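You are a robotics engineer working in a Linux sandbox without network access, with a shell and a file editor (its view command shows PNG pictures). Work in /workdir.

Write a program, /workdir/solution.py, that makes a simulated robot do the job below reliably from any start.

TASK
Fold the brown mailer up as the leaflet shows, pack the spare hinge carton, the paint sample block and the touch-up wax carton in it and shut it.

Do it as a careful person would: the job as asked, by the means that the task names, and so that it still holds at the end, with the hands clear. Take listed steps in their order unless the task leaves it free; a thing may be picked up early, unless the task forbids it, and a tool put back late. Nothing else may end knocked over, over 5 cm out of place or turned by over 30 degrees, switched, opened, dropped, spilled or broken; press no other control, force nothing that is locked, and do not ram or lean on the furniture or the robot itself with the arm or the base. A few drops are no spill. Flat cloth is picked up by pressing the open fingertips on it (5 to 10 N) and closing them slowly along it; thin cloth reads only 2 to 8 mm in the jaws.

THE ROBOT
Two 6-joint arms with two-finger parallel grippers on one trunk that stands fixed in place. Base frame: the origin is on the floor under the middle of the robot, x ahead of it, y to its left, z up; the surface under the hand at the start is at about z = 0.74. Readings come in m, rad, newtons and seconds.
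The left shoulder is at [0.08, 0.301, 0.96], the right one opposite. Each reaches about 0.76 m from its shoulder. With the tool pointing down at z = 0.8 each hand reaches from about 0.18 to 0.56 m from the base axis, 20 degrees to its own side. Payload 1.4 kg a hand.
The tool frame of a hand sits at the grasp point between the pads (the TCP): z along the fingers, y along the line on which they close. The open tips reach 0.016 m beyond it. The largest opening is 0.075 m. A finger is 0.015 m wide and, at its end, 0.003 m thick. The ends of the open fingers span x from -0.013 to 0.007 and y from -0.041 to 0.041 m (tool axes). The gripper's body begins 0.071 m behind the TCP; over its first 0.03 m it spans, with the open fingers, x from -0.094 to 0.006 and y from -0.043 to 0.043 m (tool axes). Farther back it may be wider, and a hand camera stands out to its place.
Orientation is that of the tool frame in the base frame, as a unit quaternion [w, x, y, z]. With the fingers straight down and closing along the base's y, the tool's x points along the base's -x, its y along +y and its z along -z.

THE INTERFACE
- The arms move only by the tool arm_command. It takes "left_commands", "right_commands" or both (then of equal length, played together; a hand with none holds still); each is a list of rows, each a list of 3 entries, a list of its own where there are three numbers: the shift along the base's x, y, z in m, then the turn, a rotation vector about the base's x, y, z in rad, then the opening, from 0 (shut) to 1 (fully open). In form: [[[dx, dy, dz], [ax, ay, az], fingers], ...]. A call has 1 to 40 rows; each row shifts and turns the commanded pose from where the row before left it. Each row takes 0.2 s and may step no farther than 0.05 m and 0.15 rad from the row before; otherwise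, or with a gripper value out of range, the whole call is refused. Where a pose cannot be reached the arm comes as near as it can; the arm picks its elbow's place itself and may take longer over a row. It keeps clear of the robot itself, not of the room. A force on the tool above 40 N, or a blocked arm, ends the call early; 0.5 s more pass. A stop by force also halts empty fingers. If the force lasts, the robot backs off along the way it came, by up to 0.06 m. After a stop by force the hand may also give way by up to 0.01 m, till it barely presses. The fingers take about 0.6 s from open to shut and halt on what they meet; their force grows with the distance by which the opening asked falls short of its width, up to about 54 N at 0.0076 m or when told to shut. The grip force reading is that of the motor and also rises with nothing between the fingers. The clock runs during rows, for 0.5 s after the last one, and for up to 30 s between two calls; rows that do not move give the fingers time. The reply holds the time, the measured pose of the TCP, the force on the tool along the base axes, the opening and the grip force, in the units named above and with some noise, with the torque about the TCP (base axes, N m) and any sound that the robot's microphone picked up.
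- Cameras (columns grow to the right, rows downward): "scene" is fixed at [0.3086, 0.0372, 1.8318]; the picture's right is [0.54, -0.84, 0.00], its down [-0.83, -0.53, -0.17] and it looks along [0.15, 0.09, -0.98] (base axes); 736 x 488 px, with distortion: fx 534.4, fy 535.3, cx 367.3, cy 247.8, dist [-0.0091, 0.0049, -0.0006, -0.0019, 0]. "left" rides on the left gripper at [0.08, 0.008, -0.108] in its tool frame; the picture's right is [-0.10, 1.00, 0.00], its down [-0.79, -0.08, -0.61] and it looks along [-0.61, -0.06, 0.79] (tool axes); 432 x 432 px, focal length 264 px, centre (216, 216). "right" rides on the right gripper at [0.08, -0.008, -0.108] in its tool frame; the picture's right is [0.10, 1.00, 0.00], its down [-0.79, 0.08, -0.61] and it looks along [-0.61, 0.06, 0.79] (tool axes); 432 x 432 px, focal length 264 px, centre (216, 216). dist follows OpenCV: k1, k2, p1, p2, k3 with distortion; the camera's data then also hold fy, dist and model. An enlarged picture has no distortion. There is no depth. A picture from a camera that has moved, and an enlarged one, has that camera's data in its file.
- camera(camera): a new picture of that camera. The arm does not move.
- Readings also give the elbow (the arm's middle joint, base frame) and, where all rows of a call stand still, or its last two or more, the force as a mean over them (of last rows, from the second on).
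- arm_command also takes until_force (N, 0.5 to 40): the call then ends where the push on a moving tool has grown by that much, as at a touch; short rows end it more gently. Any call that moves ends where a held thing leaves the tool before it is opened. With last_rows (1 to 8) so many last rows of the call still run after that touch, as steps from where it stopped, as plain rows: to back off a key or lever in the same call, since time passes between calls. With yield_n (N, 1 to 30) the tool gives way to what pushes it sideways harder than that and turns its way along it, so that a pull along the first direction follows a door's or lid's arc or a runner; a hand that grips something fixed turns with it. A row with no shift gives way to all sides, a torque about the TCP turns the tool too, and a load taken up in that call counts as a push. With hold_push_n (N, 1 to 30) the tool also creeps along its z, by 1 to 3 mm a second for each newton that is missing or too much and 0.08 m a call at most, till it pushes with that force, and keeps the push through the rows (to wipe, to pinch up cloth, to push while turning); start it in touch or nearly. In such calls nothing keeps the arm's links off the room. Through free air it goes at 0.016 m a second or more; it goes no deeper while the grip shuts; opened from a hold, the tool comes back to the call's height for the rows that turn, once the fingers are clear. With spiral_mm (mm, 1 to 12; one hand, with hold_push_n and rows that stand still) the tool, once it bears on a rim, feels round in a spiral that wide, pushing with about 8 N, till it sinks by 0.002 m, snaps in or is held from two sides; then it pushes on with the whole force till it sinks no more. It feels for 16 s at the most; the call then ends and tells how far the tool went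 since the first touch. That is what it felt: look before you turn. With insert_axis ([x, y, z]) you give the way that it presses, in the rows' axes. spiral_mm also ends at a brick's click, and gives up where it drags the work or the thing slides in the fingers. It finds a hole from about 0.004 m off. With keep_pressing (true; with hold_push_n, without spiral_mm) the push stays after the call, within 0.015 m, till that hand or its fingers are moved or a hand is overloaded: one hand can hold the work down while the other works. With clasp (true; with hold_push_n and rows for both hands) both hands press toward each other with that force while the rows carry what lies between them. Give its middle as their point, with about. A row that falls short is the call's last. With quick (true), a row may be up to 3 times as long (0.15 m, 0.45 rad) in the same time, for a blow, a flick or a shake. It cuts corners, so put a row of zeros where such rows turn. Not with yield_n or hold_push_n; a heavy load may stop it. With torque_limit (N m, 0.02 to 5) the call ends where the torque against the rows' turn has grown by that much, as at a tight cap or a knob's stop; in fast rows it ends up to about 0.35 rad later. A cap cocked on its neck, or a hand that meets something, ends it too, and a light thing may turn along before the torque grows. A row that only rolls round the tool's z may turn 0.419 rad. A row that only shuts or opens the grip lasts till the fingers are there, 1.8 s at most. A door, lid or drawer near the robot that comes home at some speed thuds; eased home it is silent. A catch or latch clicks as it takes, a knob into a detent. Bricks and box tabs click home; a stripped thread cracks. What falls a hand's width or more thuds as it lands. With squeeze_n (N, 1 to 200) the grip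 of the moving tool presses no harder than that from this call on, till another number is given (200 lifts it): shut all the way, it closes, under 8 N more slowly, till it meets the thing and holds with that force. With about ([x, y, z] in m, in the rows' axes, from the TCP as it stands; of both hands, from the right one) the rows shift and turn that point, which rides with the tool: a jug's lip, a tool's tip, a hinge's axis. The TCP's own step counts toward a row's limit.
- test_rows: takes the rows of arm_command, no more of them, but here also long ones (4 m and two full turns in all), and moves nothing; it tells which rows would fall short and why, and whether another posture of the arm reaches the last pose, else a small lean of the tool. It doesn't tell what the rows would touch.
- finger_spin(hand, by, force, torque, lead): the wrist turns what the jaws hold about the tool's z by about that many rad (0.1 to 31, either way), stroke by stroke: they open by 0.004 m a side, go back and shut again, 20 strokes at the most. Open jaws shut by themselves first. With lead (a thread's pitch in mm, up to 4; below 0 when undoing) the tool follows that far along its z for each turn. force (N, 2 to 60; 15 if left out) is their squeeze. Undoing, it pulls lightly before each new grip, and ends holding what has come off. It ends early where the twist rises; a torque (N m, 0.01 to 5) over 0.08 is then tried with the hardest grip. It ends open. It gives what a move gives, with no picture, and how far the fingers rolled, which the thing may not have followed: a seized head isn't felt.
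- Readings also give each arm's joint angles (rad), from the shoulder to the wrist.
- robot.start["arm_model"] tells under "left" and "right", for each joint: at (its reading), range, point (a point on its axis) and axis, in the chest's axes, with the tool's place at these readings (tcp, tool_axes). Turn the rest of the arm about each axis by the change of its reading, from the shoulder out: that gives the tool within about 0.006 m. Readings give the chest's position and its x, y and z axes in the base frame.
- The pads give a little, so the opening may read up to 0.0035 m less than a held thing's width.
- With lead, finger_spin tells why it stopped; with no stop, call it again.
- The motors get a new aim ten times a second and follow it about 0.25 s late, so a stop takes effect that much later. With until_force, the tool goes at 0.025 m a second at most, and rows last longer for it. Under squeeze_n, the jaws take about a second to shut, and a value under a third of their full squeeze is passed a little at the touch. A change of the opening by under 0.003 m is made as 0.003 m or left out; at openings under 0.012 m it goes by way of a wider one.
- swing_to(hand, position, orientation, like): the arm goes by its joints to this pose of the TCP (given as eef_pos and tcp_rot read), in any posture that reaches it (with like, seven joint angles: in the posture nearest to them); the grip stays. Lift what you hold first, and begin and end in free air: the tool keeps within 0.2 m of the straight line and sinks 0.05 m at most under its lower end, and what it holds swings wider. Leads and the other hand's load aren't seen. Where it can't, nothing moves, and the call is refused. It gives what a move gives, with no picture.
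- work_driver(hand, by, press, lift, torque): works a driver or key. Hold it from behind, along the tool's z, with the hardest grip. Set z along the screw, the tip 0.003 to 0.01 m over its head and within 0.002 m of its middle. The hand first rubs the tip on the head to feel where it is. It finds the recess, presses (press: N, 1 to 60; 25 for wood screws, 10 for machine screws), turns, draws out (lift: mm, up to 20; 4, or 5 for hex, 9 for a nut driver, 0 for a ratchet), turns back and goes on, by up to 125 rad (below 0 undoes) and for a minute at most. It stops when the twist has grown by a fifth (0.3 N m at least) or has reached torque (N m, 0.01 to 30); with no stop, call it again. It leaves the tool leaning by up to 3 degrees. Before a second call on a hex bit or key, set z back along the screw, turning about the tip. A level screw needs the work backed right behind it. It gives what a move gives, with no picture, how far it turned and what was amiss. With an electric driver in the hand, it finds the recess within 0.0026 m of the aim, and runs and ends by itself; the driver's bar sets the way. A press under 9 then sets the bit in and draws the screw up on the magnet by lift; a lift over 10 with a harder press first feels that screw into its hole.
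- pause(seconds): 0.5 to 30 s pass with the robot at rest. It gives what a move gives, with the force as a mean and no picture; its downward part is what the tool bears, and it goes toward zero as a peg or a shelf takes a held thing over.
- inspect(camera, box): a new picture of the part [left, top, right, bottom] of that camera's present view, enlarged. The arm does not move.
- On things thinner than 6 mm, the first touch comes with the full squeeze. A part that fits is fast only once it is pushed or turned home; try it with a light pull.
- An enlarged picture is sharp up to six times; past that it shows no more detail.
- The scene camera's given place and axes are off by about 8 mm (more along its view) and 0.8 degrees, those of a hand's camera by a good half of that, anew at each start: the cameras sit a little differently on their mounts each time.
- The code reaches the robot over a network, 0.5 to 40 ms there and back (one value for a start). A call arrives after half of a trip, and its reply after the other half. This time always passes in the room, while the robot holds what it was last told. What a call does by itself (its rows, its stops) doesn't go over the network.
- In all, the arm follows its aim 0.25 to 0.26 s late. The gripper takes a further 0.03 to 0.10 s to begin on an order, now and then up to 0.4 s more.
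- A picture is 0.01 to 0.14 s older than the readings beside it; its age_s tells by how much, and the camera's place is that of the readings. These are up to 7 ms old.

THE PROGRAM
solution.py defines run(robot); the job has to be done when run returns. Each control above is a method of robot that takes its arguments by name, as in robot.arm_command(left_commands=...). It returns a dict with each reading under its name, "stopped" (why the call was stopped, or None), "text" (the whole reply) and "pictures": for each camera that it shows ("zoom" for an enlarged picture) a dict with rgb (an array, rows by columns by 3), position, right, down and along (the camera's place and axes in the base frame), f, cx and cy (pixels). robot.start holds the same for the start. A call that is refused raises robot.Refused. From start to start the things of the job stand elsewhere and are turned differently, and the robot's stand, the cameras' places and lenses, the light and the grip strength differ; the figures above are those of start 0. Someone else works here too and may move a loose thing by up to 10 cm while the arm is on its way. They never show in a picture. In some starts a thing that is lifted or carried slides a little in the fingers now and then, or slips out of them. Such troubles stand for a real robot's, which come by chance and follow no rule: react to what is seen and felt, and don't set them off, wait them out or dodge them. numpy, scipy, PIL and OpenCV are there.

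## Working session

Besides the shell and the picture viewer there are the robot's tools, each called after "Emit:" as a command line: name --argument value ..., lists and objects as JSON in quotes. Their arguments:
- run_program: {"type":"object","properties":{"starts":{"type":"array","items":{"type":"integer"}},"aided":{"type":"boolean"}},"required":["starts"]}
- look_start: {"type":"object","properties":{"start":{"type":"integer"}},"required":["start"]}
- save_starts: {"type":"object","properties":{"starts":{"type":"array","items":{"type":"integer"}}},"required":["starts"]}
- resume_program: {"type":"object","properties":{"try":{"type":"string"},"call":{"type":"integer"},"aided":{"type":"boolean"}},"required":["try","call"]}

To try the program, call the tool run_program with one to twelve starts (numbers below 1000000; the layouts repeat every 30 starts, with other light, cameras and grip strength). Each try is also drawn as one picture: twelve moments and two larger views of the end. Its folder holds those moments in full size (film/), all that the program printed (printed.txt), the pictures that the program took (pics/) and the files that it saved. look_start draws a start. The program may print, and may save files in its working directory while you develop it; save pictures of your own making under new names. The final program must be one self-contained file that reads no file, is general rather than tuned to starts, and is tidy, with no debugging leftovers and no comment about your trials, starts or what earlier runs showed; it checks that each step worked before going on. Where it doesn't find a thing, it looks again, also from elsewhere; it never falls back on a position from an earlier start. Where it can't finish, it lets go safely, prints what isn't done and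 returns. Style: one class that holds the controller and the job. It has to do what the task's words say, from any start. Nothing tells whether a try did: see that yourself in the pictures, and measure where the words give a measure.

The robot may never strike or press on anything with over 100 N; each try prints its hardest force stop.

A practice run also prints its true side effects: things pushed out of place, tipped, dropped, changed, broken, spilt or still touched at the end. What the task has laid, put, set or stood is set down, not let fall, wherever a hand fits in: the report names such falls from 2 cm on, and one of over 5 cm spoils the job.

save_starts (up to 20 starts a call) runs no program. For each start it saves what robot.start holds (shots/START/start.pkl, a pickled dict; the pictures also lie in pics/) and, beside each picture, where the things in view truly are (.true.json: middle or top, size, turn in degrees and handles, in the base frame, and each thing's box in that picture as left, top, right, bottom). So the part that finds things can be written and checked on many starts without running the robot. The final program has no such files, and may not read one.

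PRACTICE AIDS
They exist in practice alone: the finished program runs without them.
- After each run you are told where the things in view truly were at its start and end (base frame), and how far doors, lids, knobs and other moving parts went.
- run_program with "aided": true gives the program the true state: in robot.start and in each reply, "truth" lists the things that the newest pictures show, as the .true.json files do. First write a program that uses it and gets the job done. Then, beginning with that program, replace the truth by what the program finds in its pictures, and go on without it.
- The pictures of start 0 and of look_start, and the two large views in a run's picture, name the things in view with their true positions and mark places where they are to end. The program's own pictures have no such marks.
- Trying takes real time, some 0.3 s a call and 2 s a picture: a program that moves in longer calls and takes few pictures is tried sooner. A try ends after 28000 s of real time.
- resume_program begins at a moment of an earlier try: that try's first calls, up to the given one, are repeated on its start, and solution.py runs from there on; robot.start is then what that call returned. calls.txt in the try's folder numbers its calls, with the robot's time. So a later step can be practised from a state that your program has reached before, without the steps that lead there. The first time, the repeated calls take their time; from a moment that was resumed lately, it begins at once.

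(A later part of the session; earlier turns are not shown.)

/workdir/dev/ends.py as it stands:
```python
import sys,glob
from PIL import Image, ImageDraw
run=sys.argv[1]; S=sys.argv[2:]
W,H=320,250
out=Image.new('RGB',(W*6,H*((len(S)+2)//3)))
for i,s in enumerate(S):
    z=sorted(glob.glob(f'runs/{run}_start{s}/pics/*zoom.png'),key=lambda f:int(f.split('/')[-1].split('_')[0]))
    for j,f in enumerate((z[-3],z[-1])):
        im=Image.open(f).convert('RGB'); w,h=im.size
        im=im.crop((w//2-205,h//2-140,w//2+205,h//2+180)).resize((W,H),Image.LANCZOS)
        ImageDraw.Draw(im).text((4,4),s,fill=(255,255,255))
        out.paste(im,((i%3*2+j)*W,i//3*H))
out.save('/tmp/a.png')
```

Emit:
run_program --starts '[191,221,84,180,82,83,61,65,67,72,76,79]'

```text
start 191: the program ran to its end; ended at 1210 s after 687 calls; force stops 0; side effects: none; picture: runs/137_start191/film.png
truly, at the start (base frame, m): brown mailer middle [0.336, -0.181, 0.741], turned -28.0 degrees; spare hinge carton middle [0.509, 0.265, 0.75], turned -149.0 degrees; brown mailer inside top [0.337, -0.178, 0.743], turned -28.0 degrees; paint sample block middle [0.324, 0.186, 0.748], turned -30.0 degrees; touch-up wax carton middle [0.433, -0.402, 0.749], turned -137.0 degrees; brown mailer left lid wing middle [0.32, 0.039, 0.741], turned to 0.0 degrees (shut 90.0, open 0.0); brown mailer left back ear middle [0.266, -0.04, 0.741], turned to 0.0 degrees (shut 90.0, open 0.0); brown mailer lid middle [0.422, -0.016, 0.741], turned to -0.0 degrees (shut 90.0, open 0.0); brown mailer left wall top middle [0.184, -0.101, 0.741], turned to 0.0 degrees (shut 90.0, open 0.0); brown mailer left outer wall middle [0.215, -0.118, 0.741], turned to 0.0 degrees (shut 90.0, open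 0.0); brown mailer back wall middle [0.379, -0.098, 0.741], turned to -0.0 degrees (shut 90.0, open 0.0); brown mailer left inner wall middle [0.152, -0.085, 0.741], turned to 0.0 degrees (shut 90.0, open 0.0); brown mailer front wall middle [0.292, -0.264, 0.741], turned to 0.0 degrees (shut 90.0, open 0.0); brown mailer tuck flap middle [0.464, 0.063, 0.741], turned to -0.0 degrees (shut 90.0, open 0.0); brown mailer right front ear middle [0.405, -0.322, 0.741], turned to -0.0 degrees (shut 90.0, open 0.0); brown mailer left front ear middle [0.18, -0.204, 0.741], turned to -0.0 degrees (shut 90.0, open 0.0)
truly, at the end (base frame, m): brown mailer middle [0.41, -0.005, 0.741], turned -87.0 degrees
truly, parts that move: brown mailer left lid wing turns from 90 (shut) to 0 (open) degrees: 0 at the start, -0.4 to 172 on the way, 90 at the end; brown mailer left back ear turns from 90 (shut) to 0 (open) degrees: 0 at the start, -59.5 to 159.5 on the way, 89.6 at the end; brown mailer lid turns from 90 (shut) to 0 (open) degrees: -0 at the start, -49.9 to 91.1 on the way, 91 at the end; brown mailer left wall top turns from 90 (shut) to 0 (open) degrees: 0 at the start, 0 to 99.4 on the way, 92.9 at the end; brown mailer left outer wall turns from 90 (shut) to 0 (open) degrees: 0 at the start, 0 to 90.5 on the way, 89.6 at the end; brown mailer back wall turns from 90 (shut) to 0 (open) degrees: -0 at the start, -0 to 156.5 on the way, 91.2 at the end; brown mailer left inner wall turns from 90 (shut) to 0 (open) degrees: 0 at the start, 0 to 115.6 on the way, 86.5 at the end; brown mailer front wall turns from 90 (shut) to 0 (open) degrees: 0 at the start, 0 to 151.9 on the way, 89.2 at the end
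Trying to lift the lid: the finger slid over the edge of the flap
The mailer is folded, packed and shut.

start 221: the program ran to its end; ended at 1073 s after 611 calls; force stops 0; side effects: none; picture: runs/137_start221/film.png
truly, at the start (base frame, m): brown mailer middle [0.336, -0.181, 0.741], turned -28.0 degrees; spare hinge carton middle [0.509, 0.265, 0.75], turned -149.0 degrees; brown mailer inside top [0.337, -0.178, 0.743], turned -28.0 degrees; paint sample block middle [0.324, 0.186, 0.748], turned -30.0 degrees; touch-up wax carton middle [0.433, -0.402, 0.749], turned -137.0 degrees; brown mailer left lid wing middle [0.32, 0.039, 0.741], turned to 0.0 degrees (shut 90.0, open 0.0); brown mailer left back ear middle [0.266, -0.04, 0.741], turned to 0.0 degrees (shut 90.0, open 0.0); brown mailer front wall middle [0.292, -0.264, 0.741], turned to 0.0 degrees (shut 90.0, open 0.0); brown mailer lid middle [0.422, -0.016, 0.741], turned to -0.0 degrees (shut 90.0, open 0.0); brown mailer left wall top middle [0.184, -0.101, 0.741], turned to 0.0 degrees (shut 90.0, open 0.0); brown mailer left outer wall middle [0.215, -0.118, 0.741], turned to 0.0 degrees (shut 90.0, open 0.0); brown mailer left inner wall middle [0.152, -0.085, 0.741], turned to 0.0 degrees (shut 90.0, open 0.0); brown mailer back wall middle [0.379, -0.098, 0.741], turned to -0.0 degrees (shut 90.0, open 0.0); brown mailer right front ear middle [0.405, -0.322, 0.741], turned to -0.0 degrees (shut 90.0, open 0.0); brown mailer left front ear middle [0.18, -0.204, 0.741], turned to -0.0 degrees (shut 90.0, open 0.0); brown mailer right outer wall middle [0.456, -0.244, 0.741], turned to 0.0 degrees (shut 90.0, open 0.0)
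truly, at the end (base frame, m): brown mailer middle [0.403, 0.002, 0.741], turned -88.0 degrees
truly, parts that move: brown mailer left lid wing turns from 90 (shut) to 0 (open) degrees: 0 at the start, -0.2 to 172 on the way, 89.1 at the end; brown mailer left back ear turns from 90 (shut) to 0 (open) degrees: 0 at the start, -55.8 to 158.1 on the way, 89.6 at the end; brown mailer front wall turns from 90 (shut) to 0 (open) degrees: 0 at the start, 0 to 148.4 on the way, 89.2 at the end; brown mailer lid turns from 90 (shut) to 0 (open) degrees: -0 at the start, -53.8 to 91.1 on the way, 91 at the end; brown mailer left wall top turns from 90 (shut) to 0 (open) degrees: 0 at the start, 0 to 99.4 on the way, 93 at the end; brown mailer left outer wall turns from 90 (shut) to 0 (open) degrees: 0 at the start, 0 to 90.4 on the way, 89.6 at the end; brown mailer left inner wall turns from 90 (shut) to 0 (open) degrees: 0 at the start, 0 to 106.2 on the way, 86.4 at the end; brown mailer back wall turns from 90 (shut) to 0 (open) degrees: -0 at the start, -0 to 155.2 on the way, 91.2 at the end
The mailer is folded, packed and shut.

start 84: the program ran to its end; ended at 1225 s after 662 calls; force stops 0; side effects: none; picture: runs/137_start84/film.png
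truly, at the start (base frame, m): brown mailer middle [0.389, -0.137, 0.741], turned -168.0 degrees; spare hinge carton middle [0.477, 0.121, 0.75], turned -101.0 degrees; brown mailer inside top [0.39, -0.141, 0.743], turned -168.0 degrees; paint sample block middle [0.228, 0.178, 0.748], turned -112.0 degrees; brown mailer right back ear middle [0.285, -0.255, 0.741], turned to 0.0 degrees (shut 90.0, open 0.0); brown mailer back wall middle [0.409, -0.229, 0.741], turned to -0.0 degrees (shut 90.0, open 0.0); brown mailer right outer wall middle [0.256, -0.167, 0.741], turned to 0.0 degrees (shut 90.0, open 0.0); brown mailer right wall top middle [0.221, -0.174, 0.741], turned to 0.0 degrees (shut 90.0, open 0.0); brown mailer right lid wing middle [0.316, -0.345, 0.741], turned to 0.0 degrees (shut 90.0, open 0.0); brown mailer lid middle [0.429, -0.32, 0.741], turned to -0.0 degrees (shut 90.0, open 0.0); brown mailer right inner wall middle [0.187, -0.182, 0.741], turned to 0.0 degrees (shut 90.0, open 0.0); brown mailer right front ear middle [0.245, -0.074, 0.741], turned to -0.0 degrees (shut 90.0, open 0.0); brown mailer front wall middle [0.369, -0.046, 0.741], turned to 0.0 degrees (shut 90.0, open 0.0); brown mailer left back ear middle [0.533, -0.201, 0.741], turned to 0.0 degrees (shut 90.0, open 0.0); brown mailer tuck flap middle [0.448, -0.406, 0.741], turned to -0.0 degrees (shut 90.0, open 0.0); brown mailer left lid wing middle [0.543, -0.295, 0.741], turned to 0.0 degrees (shut 90.0, open 0.0)
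truly, at the end (base frame, m): 
truly, parts that move: brown mailer right back ear turns from 90 (shut) to 0 (open) degrees: 0 at the start, -53.8 to 163.8 on the way, 89.6 at the end; brown mailer back wall turns from 90 (shut) to 0 (open) degrees: -0 at the start, -0 to 154.8 on the way, 91.2 at the end; brown mailer right outer wall turns from 90 (shut) to 0 (open) degrees: 0 at the start, 0 to 90.4 on the way, 89.6 at the end; brown mailer right wall top turns from 90 (shut) to 0 (open) degrees: 0 at the start, -0.2 to 99.3 on the way, 92.9 at the end; brown mailer right lid wing turns from 90 (shut) to 0 (open) degrees: 0 at the start, -1.5 to 172 on the way, 90.7 at the end; brown mailer lid turns from 90 (shut) to 0 (open) degrees: -0 at the start, -52.2 to 91.1 on the way, 91 at the end; brown mailer right inner wall turns from 90 (shut) to 0 (open) degrees: 0 at the start, -0.2 to 110.3 on the way, 86.5 at the end; brown mailer right front ear turns from 90 (shut) to 0 (open) degrees: -0 at the start, -58.1 to 172 on the way, 89.5 at the end
The mailer is folded, packed and shut.

start 180: the program ran to its end; ended at 1119 s after 616 calls; force stops 0; side effects: none; picture: runs/137_start180/film.png
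truly, at the start (base frame, m): brown mailer middle [0.43, 0.126, 0.741], turned -92.0 degrees; spare hinge carton middle [0.588, 0.294, 0.75], turned 22.0 degrees; brown mailer inside top [0.434, 0.126, 0.743], turned -92.0 degrees; paint sample block middle [0.302, 0.42, 0.748], turned -84.0 degrees; touch-up wax carton middle [0.298, -0.154, 0.749], turned -122.0 degrees; brown mailer right front ear middle [0.332, 0.002, 0.741], turned to -0.0 degrees (shut 90.0, open 0.0); brown mailer right outer wall middle [0.424, -0.01, 0.741], turned to 0.0 degrees (shut 90.0, open 0.0); brown mailer left front ear middle [0.342, 0.257, 0.741], turned to -0.0 degrees (shut 90.0, open 0.0); brown mailer right wall top middle [0.423, -0.045, 0.741], turned to 0.0 degrees (shut 90.0, open 0.0); brown mailer front wall middle [0.336, 0.13, 0.741], turned to 0.0 degrees (shut 90.0, open 0.0); brown mailer right inner wall middle [0.422, -0.081, 0.741], turned to 0.0 degrees (shut 90.0, open 0.0); brown mailer left outer wall middle [0.435, 0.262, 0.741], turned to 0.0 degrees (shut 90.0, open 0.0); brown mailer left wall top middle [0.436, 0.298, 0.741], turned to 0.0 degrees (shut 90.0, open 0.0); brown mailer left inner wall middle [0.438, 0.333, 0.741], turned to 0.0 degrees (shut 90.0, open 0.0); brown mailer right back ear middle [0.517, -0.005, 0.741], turned to 0.0 degrees (shut 90.0, open 0.0); brown mailer back wall middle [0.524, 0.123, 0.741], turned to -0.0 degrees (shut 90.0, open 0.0)
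truly, at the end (base frame, m): 
truly, parts that move: brown mailer right front ear turns from 90 (shut) to 0 (open) degrees: -0 at the start, -54.3 to 172 on the way, 89.5 at the end; brown mailer right outer wall turns from 90 (shut) to 0 (open) degrees: 0 at the start, 0 to 90.4 on the way, 89.6 at the end; brown mailer left front ear turns from 90 (shut) to 0 (open) degrees: -0 at the start, -54.3 to 172 on the way, 89.5 at the end; brown mailer right wall top turns from 90 (shut) to 0 (open) degrees: 0 at the start, -0.2 to 99.4 on the way, 93 at the end; brown mailer front wall turns from 90 (shut) to 0 (open) degrees: 0 at the start, 0 to 155.5 on the way, 89.2 at the end; brown mailer right inner wall turns from 90 (shut) to 0 (open) degrees: 0 at the start, 0 to 99.8 on the way, 86.4 at the end; brown mailer left outer wall turns from 90 (shut) to 0 (open) degrees: 0 at the start, 0 to 90.4 on the way, 89.6 at the end; brown mailer left wall top turns from 90 (shut) to 0 (open) degrees: 0 at the start, 0 to 99.5 on the way, 93.7 at the end
The mailer is folded, packed and shut.

start 82: the program ran to its end; ended at 1125 s after 618 calls; force stops 0; side effects: none; picture: runs/137_start82/film.png
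truly, at the start (base frame, m): brown mailer middle [0.382, -0.098, 0.741], turned -137.0 degrees; spare hinge carton middle [0.495, 0.198, 0.75], turned -37.0 degrees; brown mailer inside top [0.385, -0.101, 0.743], turned -137.0 degrees; paint sample block middle [0.326, 0.18, 0.748], turned -84.0 degrees; touch-up wax carton middle [0.396, -0.482, 0.749], turned -120.0 degrees; brown mailer front wall middle [0.319, -0.029, 0.741], turned to 0.0 degrees (shut 90.0, open 0.0); brown mailer right outer wall middle [0.283, -0.19, 0.741], turned to 0.0 degrees (shut 90.0, open 0.0); brown mailer right wall top middle [0.256, -0.214, 0.741], turned to 0.0 degrees (shut 90.0, open 0.0); brown mailer right inner wall middle [0.23, -0.238, 0.741], turned to 0.0 degrees (shut 90.0, open 0.0); brown mailer right front ear middle [0.226, -0.116, 0.741], turned to -0.0 degrees (shut 90.0, open 0.0); brown mailer right back ear middle [0.352, -0.252, 0.741], turned to 0.0 degrees (shut 90.0, open 0.0); brown mailer left front ear middle [0.413, 0.057, 0.741], turned to -0.0 degrees (shut 90.0, open 0.0); brown mailer back wall middle [0.446, -0.167, 0.741], turned to -0.0 degrees (shut 90.0, open 0.0); brown mailer left outer wall middle [0.482, -0.005, 0.741], turned to 0.0 degrees (shut 90.0, open 0.0); brown mailer right lid wing middle [0.424, -0.314, 0.741], turned to 0.0 degrees (shut 90.0, open 0.0); brown mailer left wall top middle [0.508, 0.019, 0.741], turned to 0.0 degrees (shut 90.0, open 0.0)
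truly, at the end (base frame, m): 
truly, parts that move: brown mailer front wall turns from 90 (shut) to 0 (open) degrees: 0 at the start, 0 to 153.4 on the way, 89.2 at the end; brown mailer right outer wall turns from 90 (shut) to 0 (open) degrees: 0 at the start, 0 to 90.4 on the way, 89.6 at the end; brown mailer right wall top turns from 90 (shut) to 0 (open) degrees: 0 at the start, -0.1 to 99.3 on the way, 92.8 at the end; brown mailer right inner wall turns from 90 (shut) to 0 (open) degrees: 0 at the start, 0 to 110.9 on the way, 86.5 at the end; brown mailer right front ear turns from 90 (shut) to 0 (open) degrees: -0 at the start, -24.6 to 172 on the way, 89.5 at the end; brown mailer right back ear turns from 90 (shut) to 0 (open) degrees: 0 at the start, -59.8 to 165.6 on the way, 89.6 at the end; brown mailer left front ear turns from 90 (shut) to 0 (open) degrees: -0 at the start, -46.4 to 172 on the way, 89.5 at the end; brown mailer back wall turns from 90 (shut) to 0 (open) degrees: -0 at the start, -0 to 156.5 on the way, 91.2 at the end
The mailer is folded, packed and shut.

start 83: the program ran to its end; ended at 1235 s after 685 calls; force stops 3, the hardest at 40 N; side effects: none; picture: runs/137_start83/film.png
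truly, at the start (base frame, m): brown mailer middle [0.458, 0.014, 0.741], turned -130.0 degrees; spare hinge carton middle [0.676, 0.288, 0.75], turned 179.0 degrees; brown mailer inside top [0.461, 0.011, 0.743], turned -130.0 degrees; paint sample block middle [0.42, 0.397, 0.748], turned -123.0 degrees; touch-up wax carton middle [0.382, -0.337, 0.749], turned 119.0 degrees; brown mailer front wall middle [0.386, 0.074, 0.741], turned to 0.0 degrees (shut 90.0, open 0.0); brown mailer right front ear middle [0.305, -0.024, 0.741], turned to -0.0 degrees (shut 90.0, open 0.0); brown mailer right inner wall middle [0.324, -0.144, 0.741], turned to 0.0 degrees (shut 90.0, open 0.0); brown mailer right wall top middle [0.347, -0.117, 0.741], turned to 0.0 degrees (shut 90.0, open 0.0); brown mailer right outer wall middle [0.37, -0.09, 0.741], turned to 0.0 degrees (shut 90.0, open 0.0); brown mailer left front ear middle [0.469, 0.171, 0.741], turned to -0.0 degrees (shut 90.0, open 0.0); brown mailer right back ear middle [0.446, -0.143, 0.741], turned to 0.0 degrees (shut 90.0, open 0.0); brown mailer left outer wall middle [0.546, 0.118, 0.741], turned to 0.0 degrees (shut 90.0, open 0.0); brown mailer left wall top middle [0.569, 0.145, 0.741], turned to 0.0 degrees (shut 90.0, open 0.0); brown mailer left inner wall middle [0.591, 0.172, 0.741], turned to 0.0 degrees (shut 90.0, open 0.0); brown mailer back wall middle [0.53, -0.047, 0.741], turned to -0.0 degrees (shut 90.0, open 0.0)
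truly, at the end (base frame, m): brown mailer middle [0.425, -0.014, 0.741], turned -91.0 degrees
truly, parts that move: brown mailer front wall turns from 90 (shut) to 0 (open) degrees: 0 at the start, 0 to 158.4 on the way, 89.2 at the end; brown mailer right front ear turns from 90 (shut) to 0 (open) degrees: -0 at the start, -63.6 to 172 on the way, 89.5 at the end; brown mailer right inner wall turns from 90 (shut) to 0 (open) degrees: 0 at the start, 0 to 100.2 on the way, 86.4 at the end; brown mailer right wall top turns from 90 (shut) to 0 (open) degrees: 0 at the start, 0 to 99 on the way, 93 at the end; brown mailer right outer wall turns from 90 (shut) to 0 (open) degrees: 0 at the start, 0 to 90.4 on the way, 89.6 at the end; brown mailer left front ear turns from 90 (shut) to 0 (open) degrees: -0 at the start, -63.6 to 172 on the way, 89.5 at the end; brown mailer right back ear turns from 90 (shut) to 0 (open) degrees: 0 at the start, -44 to 160.5 on the way, 89.6 at the end; brown mailer left outer wall turns from 90 (shut) to 0 (open) degrees: 0 at the start, 0 to 90.4 on the way, 89.6 at the end
Trying to lay the blank straight: stopped in row 7 (left hand): the force on the tool passed its limit at 40 N (the readings are from after the stop); the commanded pose is now the measured one
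Trying to lay the blank straight: stopped in row 10 (left hand): the force on the tool passed its limit at 40 N (the readings are from after the stop); the commanded pose is now the measured one
Trying to lay the blank straight: stopped in row 7 (left hand): the arm was blocked (hand on something outside); the commanded pose is now the measured one
The mailer is folded, packed and shut.

start 61: the program ran to its end; ended at 1178 s after 629 calls; force stops 0; side effects: none; picture: runs/137_start61/film.png
truly, at the start (base frame, m): brown mailer middle [0.417, 0.004, 0.741], turned -174.0 degrees; spare hinge carton middle [0.493, 0.23, 0.75], turned 79.0 degrees; brown mailer inside top [0.418, 0.0, 0.743], turned -174.0 degrees; paint sample block middle [0.459, 0.442, 0.748], turned -178.0 degrees; touch-up wax carton middle [0.458, -0.389, 0.749], turned -147.0 degrees; brown mailer right back ear middle [0.3, -0.101, 0.741], turned to 0.0 degrees (shut 90.0, open 0.0); brown mailer right outer wall middle [0.282, -0.01, 0.741], turned to -0.0 degrees (shut 90.0, open 0.0); brown mailer back wall middle [0.427, -0.089, 0.741], turned to -0.0 degrees (shut 90.0, open 0.0); brown mailer right lid wing middle [0.322, -0.194, 0.741], turned to 0.0 degrees (shut 90.0, open 0.0); brown mailer right wall top middle [0.246, -0.014, 0.741], turned to -0.0 degrees (shut 90.0, open 0.0); brown mailer right inner wall middle [0.211, -0.018, 0.741], turned to -0.0 degrees (shut 90.0, open 0.0); brown mailer lid middle [0.437, -0.181, 0.741], turned to -0.0 degrees (shut 90.0, open 0.0); brown mailer right front ear middle [0.281, 0.083, 0.741], turned to -0.0 degrees (shut 90.0, open 0.0); brown mailer front wall middle [0.407, 0.098, 0.741], turned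 to 0.0 degrees (shut 90.0, open 0.0); brown mailer tuck flap middle [0.446, -0.269, 0.741], turned to -0.0 degrees (shut 90.0, open 0.0); brown mailer left back ear middle [0.554, -0.074, 0.741], turned to 0.0 degrees (shut 90.0, open 0.0)
truly, at the end (base frame, m): brown mailer middle [0.412, 0.003, 0.741], turned -89.0 degrees
truly, parts that move: brown mailer right back ear turns from 90 (shut) to 0 (open) degrees: 0 at the start, -56.3 to 159.7 on the way, 89.6 at the end; brown mailer right outer wall turns from 90 (shut) to 0 (open) degrees: -0 at the start, -0 to 90.4 on the way, 89.6 at the end; brown mailer back wall turns from 90 (shut) to 0 (open) degrees: -0 at the start, -0 to 155.4 on the way, 91.2 at the end; brown mailer right lid wing turns from 90 (shut) to 0 (open) degrees: 0 at the start, -0.9 to 172 on the way, 89.7 at the end; brown mailer right wall top turns from 90 (shut) to 0 (open) degrees: -0 at the start, -0.1 to 99 on the way, 93.1 at the end; brown mailer right inner wall turns from 90 (shut) to 0 (open) degrees: -0 at the start, -0 to 99.7 on the way, 86.3 at the end; brown mailer lid turns from 90 (shut) to 0 (open) degrees: -0 at the start, -52.1 to 91.1 on the way, 91 at the end; brown mailer right front ear turns from 90 (shut) to 0 (open) degrees: -0 at the start, -19.2 to 172 on the way, 89.5 at the end
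The mailer is folded, packed and shut.

start 65: the program ran to its end; ended at 1134 s after 608 calls; force stops 0; side effects: none; picture: runs/137_start65/film.png
truly, at the start (base frame, m): brown mailer middle [0.478, 0.059, 0.741], turned -143.0 degrees; spare hinge carton middle [0.595, 0.427, 0.75], turned -115.0 degrees; brown mailer inside top [0.48, 0.055, 0.743], turned -143.0 degrees; paint sample block middle [0.421, 0.439, 0.748], turned -76.0 degrees; touch-up wax carton middle [0.393, -0.182, 0.749], turned -56.0 degrees; brown mailer right inner wall middle [0.313, -0.067, 0.741], turned to 0.0 degrees (shut 90.0, open 0.0); brown mailer right wall top middle [0.341, -0.045, 0.741], turned to 0.0 degrees (shut 90.0, open 0.0); brown mailer right outer wall middle [0.369, -0.024, 0.741], turned to 0.0 degrees (shut 90.0, open 0.0); brown mailer right front ear middle [0.32, 0.055, 0.741], turned to -0.0 degrees (shut 90.0, open 0.0); brown mailer right back ear middle [0.432, -0.092, 0.741], turned to 0.0 degrees (shut 90.0, open 0.0); brown mailer front wall middle [0.421, 0.133, 0.741], turned to 0.0 degrees (shut 90.0, open 0.0); brown mailer left front ear middle [0.523, 0.209, 0.741], turned to -0.0 degrees (shut 90.0, open 0.0); brown mailer right lid wing middle [0.498, -0.161, 0.741], turned to 0.0 degrees (shut 90.0, open 0.0); brown mailer back wall middle [0.535, -0.016, 0.741], turned to -0.0 degrees (shut 90.0, open 0.0); brown mailer left outer wall middle [0.586, 0.141, 0.741], turned to 0.0 degrees (shut 90.0, open 0.0); brown mailer lid middle [0.59, -0.09, 0.741], turned to -0.0 degrees (shut 90.0, open 0.0)
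truly, at the end (base frame, m): 
truly, parts that move: brown mailer right inner wall turns from 90 (shut) to 0 (open) degrees: 0 at the start, 0 to 104.2 on the way, 86.4 at the end; brown mailer right wall top turns from 90 (shut) to 0 (open) degrees: 0 at the start, 0 to 99.3 on the way, 93 at the end; brown mailer right outer wall turns from 90 (shut) to 0 (open) degrees: 0 at the start, 0 to 90.4 on the way, 89.6 at the end; brown mailer right front ear turns from 90 (shut) to 0 (open) degrees: -0 at the start, -27.6 to 172 on the way, 89.5 at the end; brown mailer right back ear turns from 90 (shut) to 0 (open) degrees: 0 at the start, -59.2 to 164.5 on the way, 89.6 at the end; brown mailer front wall turns from 90 (shut) to 0 (open) degrees: 0 at the start, 0 to 151.8 on the way, 89.2 at the end; brown mailer left front ear turns from 90 (shut) to 0 (open) degrees: -0 at the start, -41.7 to 172 on the way, 89.5 at the end; brown mailer right lid wing turns from 90 (shut) to 0 (open) degrees: 0 at the start, -1 to 172 on the way, 90.5 at the end
The mailer is folded, packed and shut.

start 67: the program ran to its end; ended at 1263 s after 670 calls; force stops 1, the hardest at 59 N; side effects: none; picture: runs/137_start67/film.png
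truly, at the start (base frame, m): brown mailer middle [0.407, -0.081, 0.741], turned 144.0 degrees; spare hinge carton middle [0.469, 0.294, 0.75], turned 81.0 degrees; brown mailer inside top [0.405, -0.084, 0.743], turned 144.0 degrees; paint sample block middle [0.297, 0.293, 0.748], turned 91.0 degrees; touch-up wax carton middle [0.405, -0.455, 0.749], turned -51.0 degrees; brown mailer lid middle [0.296, -0.231, 0.741], turned to -0.0 degrees (shut 90.0, open 0.0); brown mailer back wall middle [0.351, -0.156, 0.741], turned to -0.0 degrees (shut 90.0, open 0.0); brown mailer left lid wing middle [0.389, -0.3, 0.741], turned to 0.0 degrees (shut 90.0, open 0.0); brown mailer left back ear middle [0.455, -0.231, 0.741], turned to 0.0 degrees (shut 90.0, open 0.0); brown mailer tuck flap middle [0.244, -0.302, 0.741], turned to -0.0 degrees (shut 90.0, open 0.0); brown mailer right lid wing middle [0.202, -0.162, 0.741], turned to 0.0 degrees (shut 90.0, open 0.0); brown mailer left outer wall middle [0.517, -0.161, 0.741], turned to 0.0 degrees (shut 90.0, open 0.0); brown mailer right back ear middle [0.25, -0.08, 0.741], turned to 0.0 degrees (shut 90.0, open 0.0); brown mailer right front ear middle [0.36, 0.07, 0.741], turned to -0.0 degrees (shut 90.0, open 0.0); brown mailer left wall top middle [0.545, -0.183, 0.741], turned to 0.0 degrees (shut 90.0, open 0.0); brown mailer right inner wall middle [0.24, 0.042, 0.741], turned to 0.0 degrees (shut 90.0, open 0.0)
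truly, at the end (base frame, m): 
truly, parts that move: brown mailer lid turns from 90 (shut) to 0 (open) degrees: -0 at the start, -51.7 to 91.1 on the way, 90.9 at the end; brown mailer back wall turns from 90 (shut) to 0 (open) degrees: -0 at the start, -0 to 156.6 on the way, 91.2 at the end; brown mailer left lid wing turns from 90 (shut) to 0 (open) degrees: 0 at the start, -4.1 to 172 on the way, 89.1 at the end; brown mailer left back ear turns from 90 (shut) to 0 (open) degrees: 0 at the start, -59.9 to 160.3 on the way, 89.6 at the end; brown mailer tuck flap turns from 90 (shut) to 0 (open) degrees: -0 at the start, -0.7 to 157.9 on the way, 89.5 at the end; brown mailer right lid wing turns from 90 (shut) to 0 (open) degrees: 0 at the start, -4.1 to 172 on the way, 89.5 at the end; brown mailer left outer wall turns from 90 (shut) to 0 (open) degrees: 0 at the start, 0 to 90.4 on the way, 89.6 at the end; brown mailer right back ear turns from 90 (shut) to 0 (open) degrees: 0 at the start, -59.9 to 161.5 on the way, 89.5 at the end
Trying to shut the lid: the left hand is blocked
The mailer is folded, packed and shut.

start 72: the program ran to its end; ended at 1160 s after 634 calls; force stops 0; side effects: none; picture: runs/137_start72/film.png
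truly, at the start (base frame, m): brown mailer middle [0.413, -0.112, 0.741], turned 86.0 degrees; spare hinge carton middle [0.498, 0.259, 0.75], turned 44.0 degrees; brown mailer inside top [0.409, -0.112, 0.743], turned 86.0 degrees; paint sample block middle [0.342, 0.338, 0.748], turned -49.0 degrees; touch-up wax carton middle [0.313, -0.421, 0.749], turned 60.0 degrees; brown mailer right back ear middle [0.329, 0.021, 0.741], turned to 0.0 degrees (shut 90.0, open 0.0); brown mailer right inner wall middle [0.427, 0.094, 0.741], turned to 0.0 degrees (shut 90.0, open 0.0); brown mailer right wall top middle [0.425, 0.059, 0.741], turned to 0.0 degrees (shut 90.0, open 0.0); brown mailer right lid wing middle [0.234, 0.017, 0.741], turned to 0.0 degrees (shut 90.0, open 0.0); brown mailer right outer wall middle [0.422, 0.024, 0.741], turned to 0.0 degrees (shut 90.0, open 0.0); brown mailer left back ear middle [0.311, -0.233, 0.741], turned to 0.0 degrees (shut 90.0, open 0.0); brown mailer left lid wing middle [0.218, -0.215, 0.741], turned to 0.0 degrees (shut 90.0, open 0.0); brown mailer back wall middle [0.319, -0.106, 0.741], turned to -0.0 degrees (shut 90.0, open 0.0); brown mailer lid middle [0.227, -0.099, 0.741], turned to -0.0 degrees (shut 90.0, open 0.0); brown mailer left outer wall middle [0.403, -0.248, 0.741], turned to 0.0 degrees (shut 90.0, open 0.0); brown mailer right front ear middle [0.514, 0.008, 0.741], turned to -0.0 degrees (shut 90.0, open 0.0)
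truly, at the end (base frame, m): 
truly, parts that move: brown mailer right back ear turns from 90 (shut) to 0 (open) degrees: 0 at the start, -58.8 to 161.4 on the way, 89.6 at the end; brown mailer right inner wall turns from 90 (shut) to 0 (open) degrees: 0 at the start, 0 to 104.5 on the way, 86.4 at the end; brown mailer right wall top turns from 90 (shut) to 0 (open) degrees: 0 at the start, -0.1 to 99.3 on the way, 93 at the end; brown mailer right lid wing turns from 90 (shut) to 0 (open) degrees: 0 at the start, -1.3 to 172 on the way, 89.8 at the end; brown mailer right outer wall turns from 90 (shut) to 0 (open) degrees: 0 at the start, 0 to 90.4 on the way, 89.6 at the end; brown mailer left back ear turns from 90 (shut) to 0 (open) degrees: 0 at the start, -58.8 to 156.5 on the way, 89.6 at the end; brown mailer left lid wing turns from 90 (shut) to 0 (open) degrees: 0 at the start, -5.1 to 172 on the way, 89.3 at the end; brown mailer back wall turns from 90 (shut) to 0 (open) degrees: -0 at the start, -0 to 156.3 on the way, 91.2 at the end
The mailer is folded, packed and shut.

start 76: the program ran to its end; ended at 637 s after 311 calls; force stops 0; side effects: none; picture: runs/137_start76/film.png
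truly, at the start (base frame, m): brown mailer middle [0.429, -0.071, 0.741], turned 0.0 degrees; spare hinge carton middle [0.408, 0.501, 0.75], turned -63.0 degrees; brown mailer inside top [0.429, -0.067, 0.743], turned 0.0 degrees; paint sample block middle [0.252, 0.528, 0.748], turned -93.0 degrees; touch-up wax carton middle [0.399, -0.301, 0.749], turned 15.0 degrees; brown mailer left wall top middle [0.257, -0.071, 0.741], turned to 0.0 degrees (shut 90.0, open 0.0); brown mailer left outer wall middle [0.293, -0.071, 0.741], turned to 0.0 degrees (shut 90.0, open 0.0); brown mailer left inner wall middle [0.222, -0.071, 0.741], turned to 0.0 degrees (shut 90.0, open 0.0); brown mailer left back ear middle [0.301, 0.021, 0.741], turned to 0.0 degrees (shut 90.0, open 0.0); brown mailer left front ear middle [0.302, -0.164, 0.741], turned to -0.0 degrees (shut 90.0, open 0.0); brown mailer tuck flap middle [0.429, 0.204, 0.741], turned to -0.0 degrees (shut 90.0, open 0.0); brown mailer left lid wing middle [0.312, 0.116, 0.741], turned to 0.0 degrees (shut 90.0, open 0.0); brown mailer lid middle [0.429, 0.115, 0.741], turned to -0.0 degrees (shut 90.0, open 0.0); brown mailer back wall middle [0.429, 0.023, 0.741], turned to -0.0 degrees (shut 90.0, open 0.0); brown mailer front wall middle [0.429, -0.165, 0.741], turned to 0.0 degrees (shut 90.0, open 0.0); brown mailer right lid wing middle [0.545, 0.116, 0.741], turned to 0.0 degrees (shut 90.0, open 0.0)
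truly, at the end (base frame, m): brown mailer middle [0.402, 0.019, 0.741], turned -82.0 degrees; spare hinge carton middle [0.408, 0.501, 0.75], turned -63.0 degrees; brown mailer inside top [0.406, 0.019, 0.743], turned -82.0 degrees; paint sample block middle [0.252, 0.528, 0.748], turned -93.0 degrees; touch-up wax carton middle [0.396, -0.439, 0.749], turned -24.0 degrees; brown mailer right front ear middle [0.351, -0.116, 0.772], turned to -15.3 degrees (shut 90.0, open 0.0); brown mailer left front ear middle [0.316, 0.134, 0.772], turned to -15.2 degrees (shut 90.0, open 0.0); brown mailer right inner wall middle [0.431, -0.186, 0.742], turned to 0.0 degrees (shut 90.0, open 0.0); brown mailer left inner wall middle [0.373, 0.224, 0.742], turned to -0.0 degrees (shut 90.0, open 0.0); brown mailer right wall top middle [0.426, -0.151, 0.742], turned to 0.0 degrees (shut 90.0, open 0.0); brown mailer left wall top middle [0.378, 0.189, 0.742], turned to -0.1 degrees (shut 90.0, open 0.0); brown mailer left lid wing middle [0.468, 0.145, 0.865], turned to -0.0 degrees (shut 90.0, open 0.0); brown mailer right lid wing middle [0.5, -0.085, 0.866], turned to -0.0 degrees (shut 90.0, open 0.0); brown mailer right outer wall middle [0.421, -0.116, 0.742], turned to 0.5 degrees (shut 90.0, open 0.0); brown mailer left outer wall middle [0.383, 0.153, 0.742], turned to 0.1 degrees (shut 90.0, open 0.0); brown mailer left back ear middle [0.463, 0.153, 0.77], turned to -27.0 degrees (shut 90.0, open 0.0)
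truly, parts that move: brown mailer left wall top turns from 90 (shut) to 0 (open) degrees: 0 at the start, -0.1 to 0 on the way, -0.1 at the end; brown mailer left outer wall turns from 90 (shut) to 0 (open) degrees: 0 at the start, 0 to 0.4 on the way, 0.1 at the end; brown mailer left inner wall turns from 90 (shut) to 0 (open) degrees: 0 at the start, -0.1 to 0.1 on the way, -0 at the end; brown mailer left back ear turns from 90 (shut) to 0 (open) degrees: 0 at the start, -56.2 to 0 on the way, -27 at the end; brown mailer left front ear turns from 90 (shut) to 0 (open) degrees: -0 at the start, -31.9 to -0 on the way, -15.2 at the end; brown mailer tuck flap turns from 90 (shut) to 0 (open) degrees: -0 at the start, -0 to 7.4 on the way, 0.7 at the end; brown mailer left lid wing turns from 90 (shut) to 0 (open) degrees: 0 at the start, 0 to 0 on the way, -0 at the end; brown mailer lid turns from 90 (shut) to 0 (open) degrees: -0 at the start, -22.8 to 36.6 on the way, -0.9 at the end
Setback at the ears: could not turn the mailer
Setback at the ears: could not turn the mailer
Setback at the ears: could not turn the mailer
Not done: the ears, the side walls, packing, the wings and the flap, shutting the lid

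start 79: the program ran to its end; ended at 1185 s after 654 calls; force stops 0; side effects: none; picture: runs/137_start79/film.png
truly, at the start (base frame, m): brown mailer middle [0.417, 0.03, 0.741], turned -180.0 degrees; spare hinge carton middle [0.28, 0.446, 0.75], turned -152.0 degrees; brown mailer inside top [0.417, 0.026, 0.743], turned -180.0 degrees; paint sample block middle [0.461, 0.246, 0.748], turned 114.0 degrees; touch-up wax carton middle [0.318, -0.354, 0.749], turned -107.0 degrees; brown mailer right back ear middle [0.29, -0.063, 0.741], turned to 0.0 degrees (shut 90.0, open 0.0); brown mailer right lid wing middle [0.301, -0.158, 0.741], turned to 0.0 degrees (shut 90.0, open 0.0); brown mailer back wall middle [0.418, -0.065, 0.741], turned to -0.0 degrees (shut 90.0, open 0.0); brown mailer right outer wall middle [0.281, 0.029, 0.741], turned to -0.0 degrees (shut 90.0, open 0.0); brown mailer lid middle [0.418, -0.157, 0.741], turned to -0.0 degrees (shut 90.0, open 0.0); brown mailer right wall top middle [0.245, 0.029, 0.741], turned to 0.0 degrees (shut 90.0, open 0.0); brown mailer right inner wall middle [0.21, 0.029, 0.741], turned to 0.0 degrees (shut 90.0, open 0.0); brown mailer tuck flap middle [0.418, -0.246, 0.741], turned to -0.0 degrees (shut 90.0, open 0.0); brown mailer right front ear middle [0.29, 0.122, 0.741], turned to -0.0 degrees (shut 90.0, open 0.0); brown mailer left back ear middle [0.545, -0.063, 0.741], turned to 0.0 degrees (shut 90.0, open 0.0); brown mailer left lid wing middle [0.534, -0.157, 0.741], turned to 0.0 degrees (shut 90.0, open 0.0)
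truly, at the end (base frame, m): brown mailer middle [0.416, -0.009, 0.741], turned -90.0 degrees
truly, parts that move: brown mailer right back ear turns from 90 (shut) to 0 (open) degrees: 0 at the start, -49.5 to 160.4 on the way, 89.6 at the end; brown mailer right lid wing turns from 90 (shut) to 0 (open) degrees: 0 at the start, -1.7 to 172 on the way, 90 at the end; brown mailer back wall turns from 90 (shut) to 0 (open) degrees: -0 at the start, -0 to 153.6 on the way, 91.2 at the end; brown mailer right outer wall turns from 90 (shut) to 0 (open) degrees: -0 at the start, -0 to 90.4 on the way, 89.6 at the end; brown mailer lid turns from 90 (shut) to 0 (open) degrees: -0 at the start, -52.9 to 91.1 on the way, 91 at the end; brown mailer right wall top turns from 90 (shut) to 0 (open) degrees: 0 at the start, -0.1 to 99.1 on the way, 92.9 at the end; brown mailer right inner wall turns from 90 (shut) to 0 (open) degrees: 0 at the start, 0 to 107 on the way, 86.5 at the end; brown mailer tuck flap turns from 90 (shut) to 0 (open) degrees: -0 at the start, -0 to 141.4 on the way, 88.6 at the end
The mailer is folded, packed and shut.
```

```bash
cd /workdir && python3 dev/ends.py 137 191 221 84 180 82 83 61 65 67 72 76 79 && cat runs/137_start76/printed.txt && tail -60 runs/137_start76/calls.txt | cut -c1-200
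```

```text
Setback at the ears: could not turn the mailer
Setback at the ears: could not turn the mailer
Setback at the ears: could not turn the mailer
Not done: the ears, the side walls, packing, the wings and the flap, shutting the lid
252 516.6 s arm_command
253 517.3 s swing_to
254 519.1 s arm_command
255 519.8 s swing_to
256 523.5 s arm_command
257 523.5 s inspect
258 523.6 s camera
259 523.6 s camera
260 531.9 s arm_command
261 537.0 s arm_command
262 539.2 s arm_command
263 541.5 s arm_command
264 542.2 s arm_command
265 546.0 s arm_command
266 546.0 s inspect
267 546.0 s camera
268 550.5 s arm_command
269 555.6 s arm_command
270 557.8 s arm_command
271 560.1 s arm_command
272 560.8 s arm_command
273 564.6 s arm_command
274 564.6 s inspect
275 564.6 s camera
276 568.9 s arm_command
277 574.1 s arm_command
278 576.2 s arm_command
279 578.5 s arm_command
280 579.3 s arm_command
281 583.0 s arm_command
282 583.0 s inspect
283 583.1 s camera
284 587.4 s arm_command
285 592.7 s arm_command
286 594.9 s arm_command
287 597.2 s arm_command
288 597.9 s arm_command
289 601.7 s arm_command
290 601.7 s inspect
291 601.7 s camera
292 606.1 s arm_command
293 611.2 s arm_command
294 613.4 s arm_command
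295 615.7 s arm_command
296 616.4 s arm_command
297 620.2 s arm_command
298 620.2 s inspect
299 620.2 s camera
300 621.9 s arm_command
301 623.2 s arm_command
302 624.0 s arm_command
303 625.5 s arm_command
304 626.8 s arm_command
305 628.1 s arm_command
306 628.9 s arm_command
307 630.4 s arm_command
308 631.1 s swing_to
309 632.9 s arm_command
310 633.6 s swing_to
311 637.4 s arm_command
```

View /tmp/a.png

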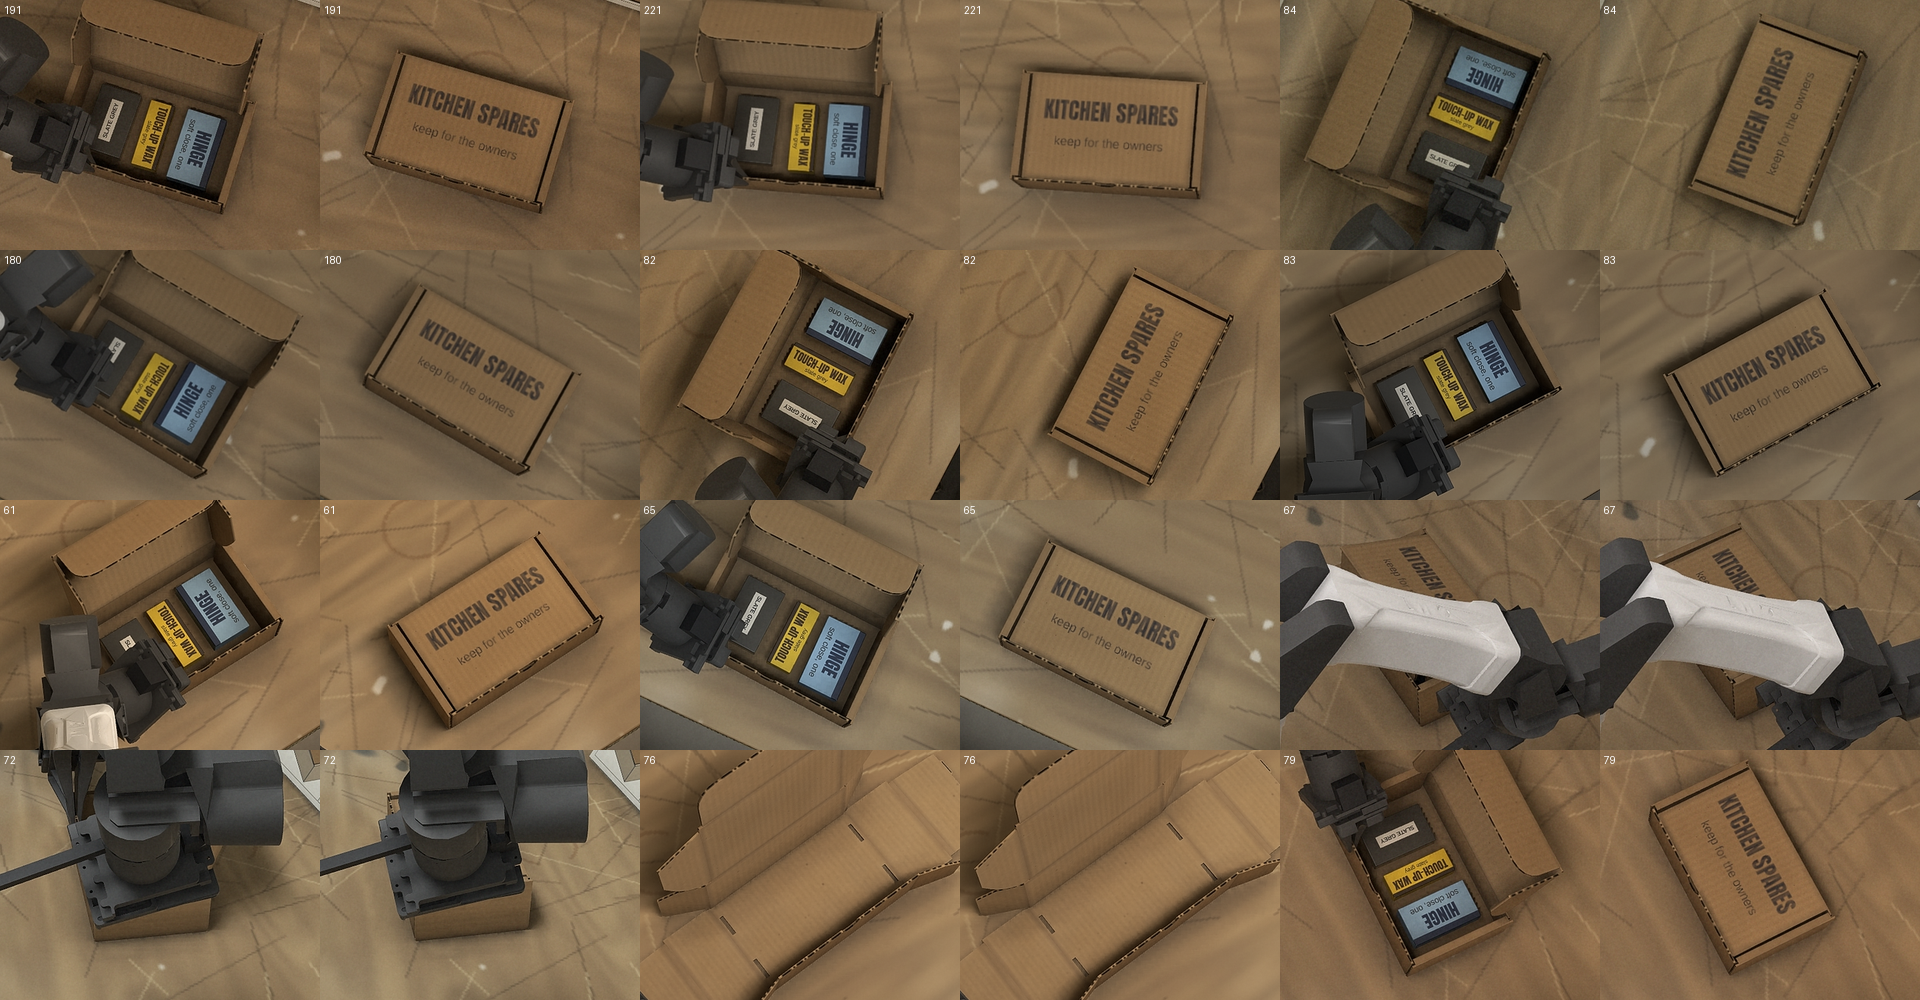

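View /workdir/runs/137_start76/film.png

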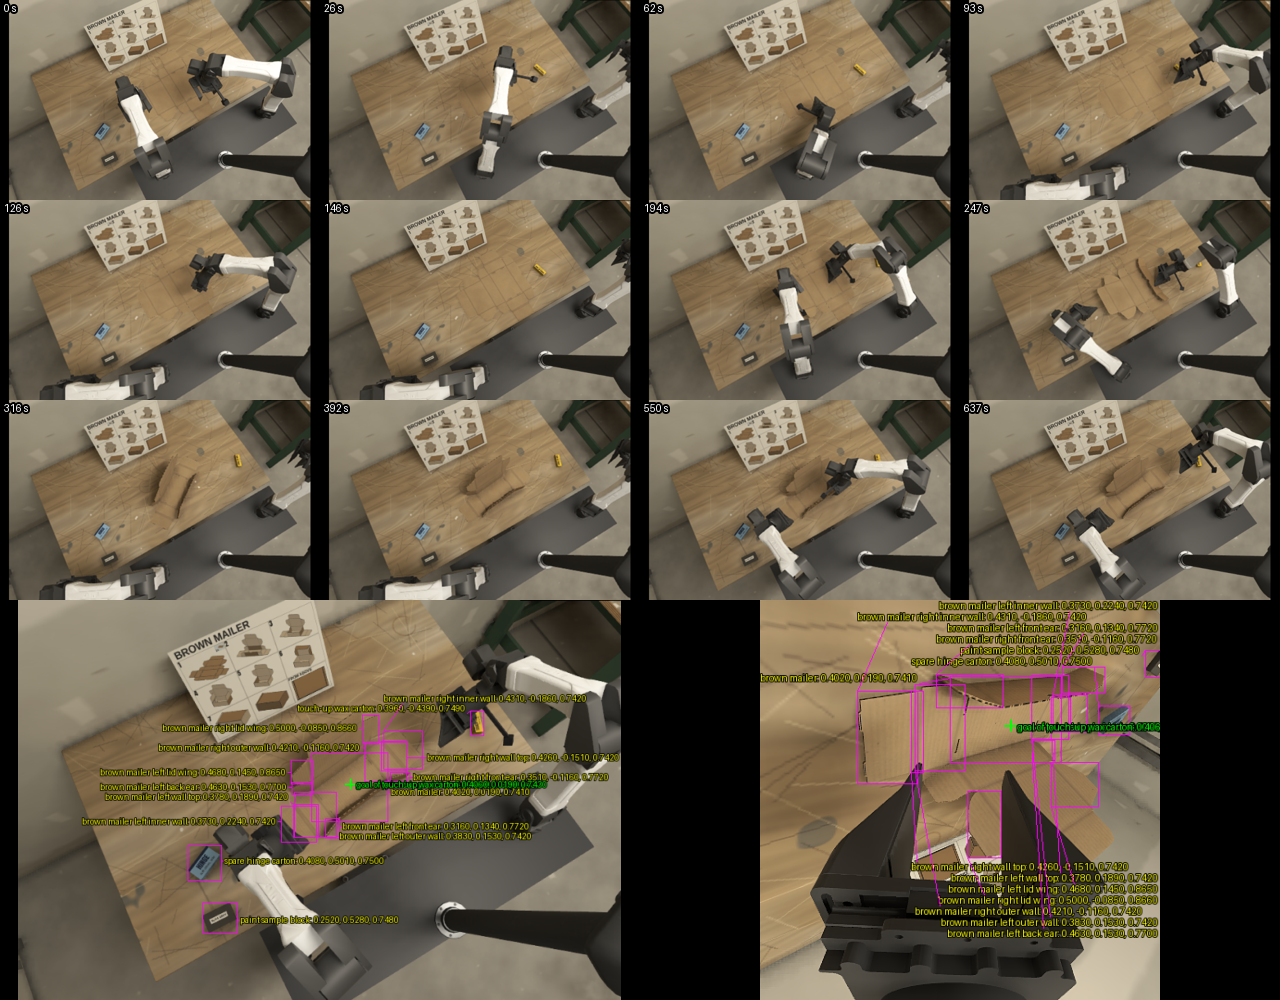

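```bash
cd /workdir && ls runs/137_start67/pics | grep png | tail -14; ls runs/137_start72/pics | grep png | tail -14; ls runs/137_start76/pics | grep png | tail -16; cat dev/m2.py; grep -n "could not turn the mailer" -B48 solution.py | head -90
```

```text
624_right.png
645_zoom.png
646_right.png
670_zoom.png
671_left.png
687_zoom.png
688_left.png
689_right.png
704_zoom.png
705_left.png
706_right.png
720_zoom.png
721_left.png
722_right.png
580_left.png
586_zoom.png
587_right.png
599_zoom.png
600_right.png
619_zoom.png
620_right.png
641_zoom.png
642_right.png
666_zoom.png
667_left.png
683_zoom.png
684_left.png
685_right.png
275_left.png
283_zoom.png
284_left.png
298_zoom.png
299_left.png
300_right.png
307_zoom.png
308_left.png
316_zoom.png
317_left.png
325_zoom.png
326_left.png
333_zoom.png
334_left.png
342_zoom.png
343_left.png
"""m2.py cols width RUN_START/pic ... -> /tmp/a.png"""
import sys,glob
from PIL import Image,ImageDraw
cols,w=int(sys.argv[1]),int(sys.argv[2]); fs=[]; run=None
for a in sys.argv[3:]:
    if '/' in a: r,a=a.split('/'); r,s=r.split('_'); run='/workdir/runs/%03d_start%s'%(int(r),s)
    fs+=sorted(glob.glob(f'{run}/film/*{a[1:]}*.png') if a[0]=='f' else glob.glob(f'{run}/pics/{a}*.png'))
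ims=[Image.open(f).convert('RGB') for f in fs]
ims=[im.resize((w,w*im.height//im.width),Image.LANCZOS) for im in ims]; h=max(im.height for im in ims)
W=Image.new('RGB',(w*cols,h*((len(ims)+cols-1)//cols)))
for i,(im,f) in enumerate(zip(ims,fs)):
    im=im.point(lambda v:min(255,int(255*(v/220)**0.85)))
    ImageDraw.Draw(im).text((3,3),f.split('/')[-3]+' '+f.split('/')[-1][:-4],fill=(255,255,0)); W.paste(im,((i%cols)*w,(i//cols)*h))
W.save('/tmp/a.png'); print(len(fs),W.size)
```

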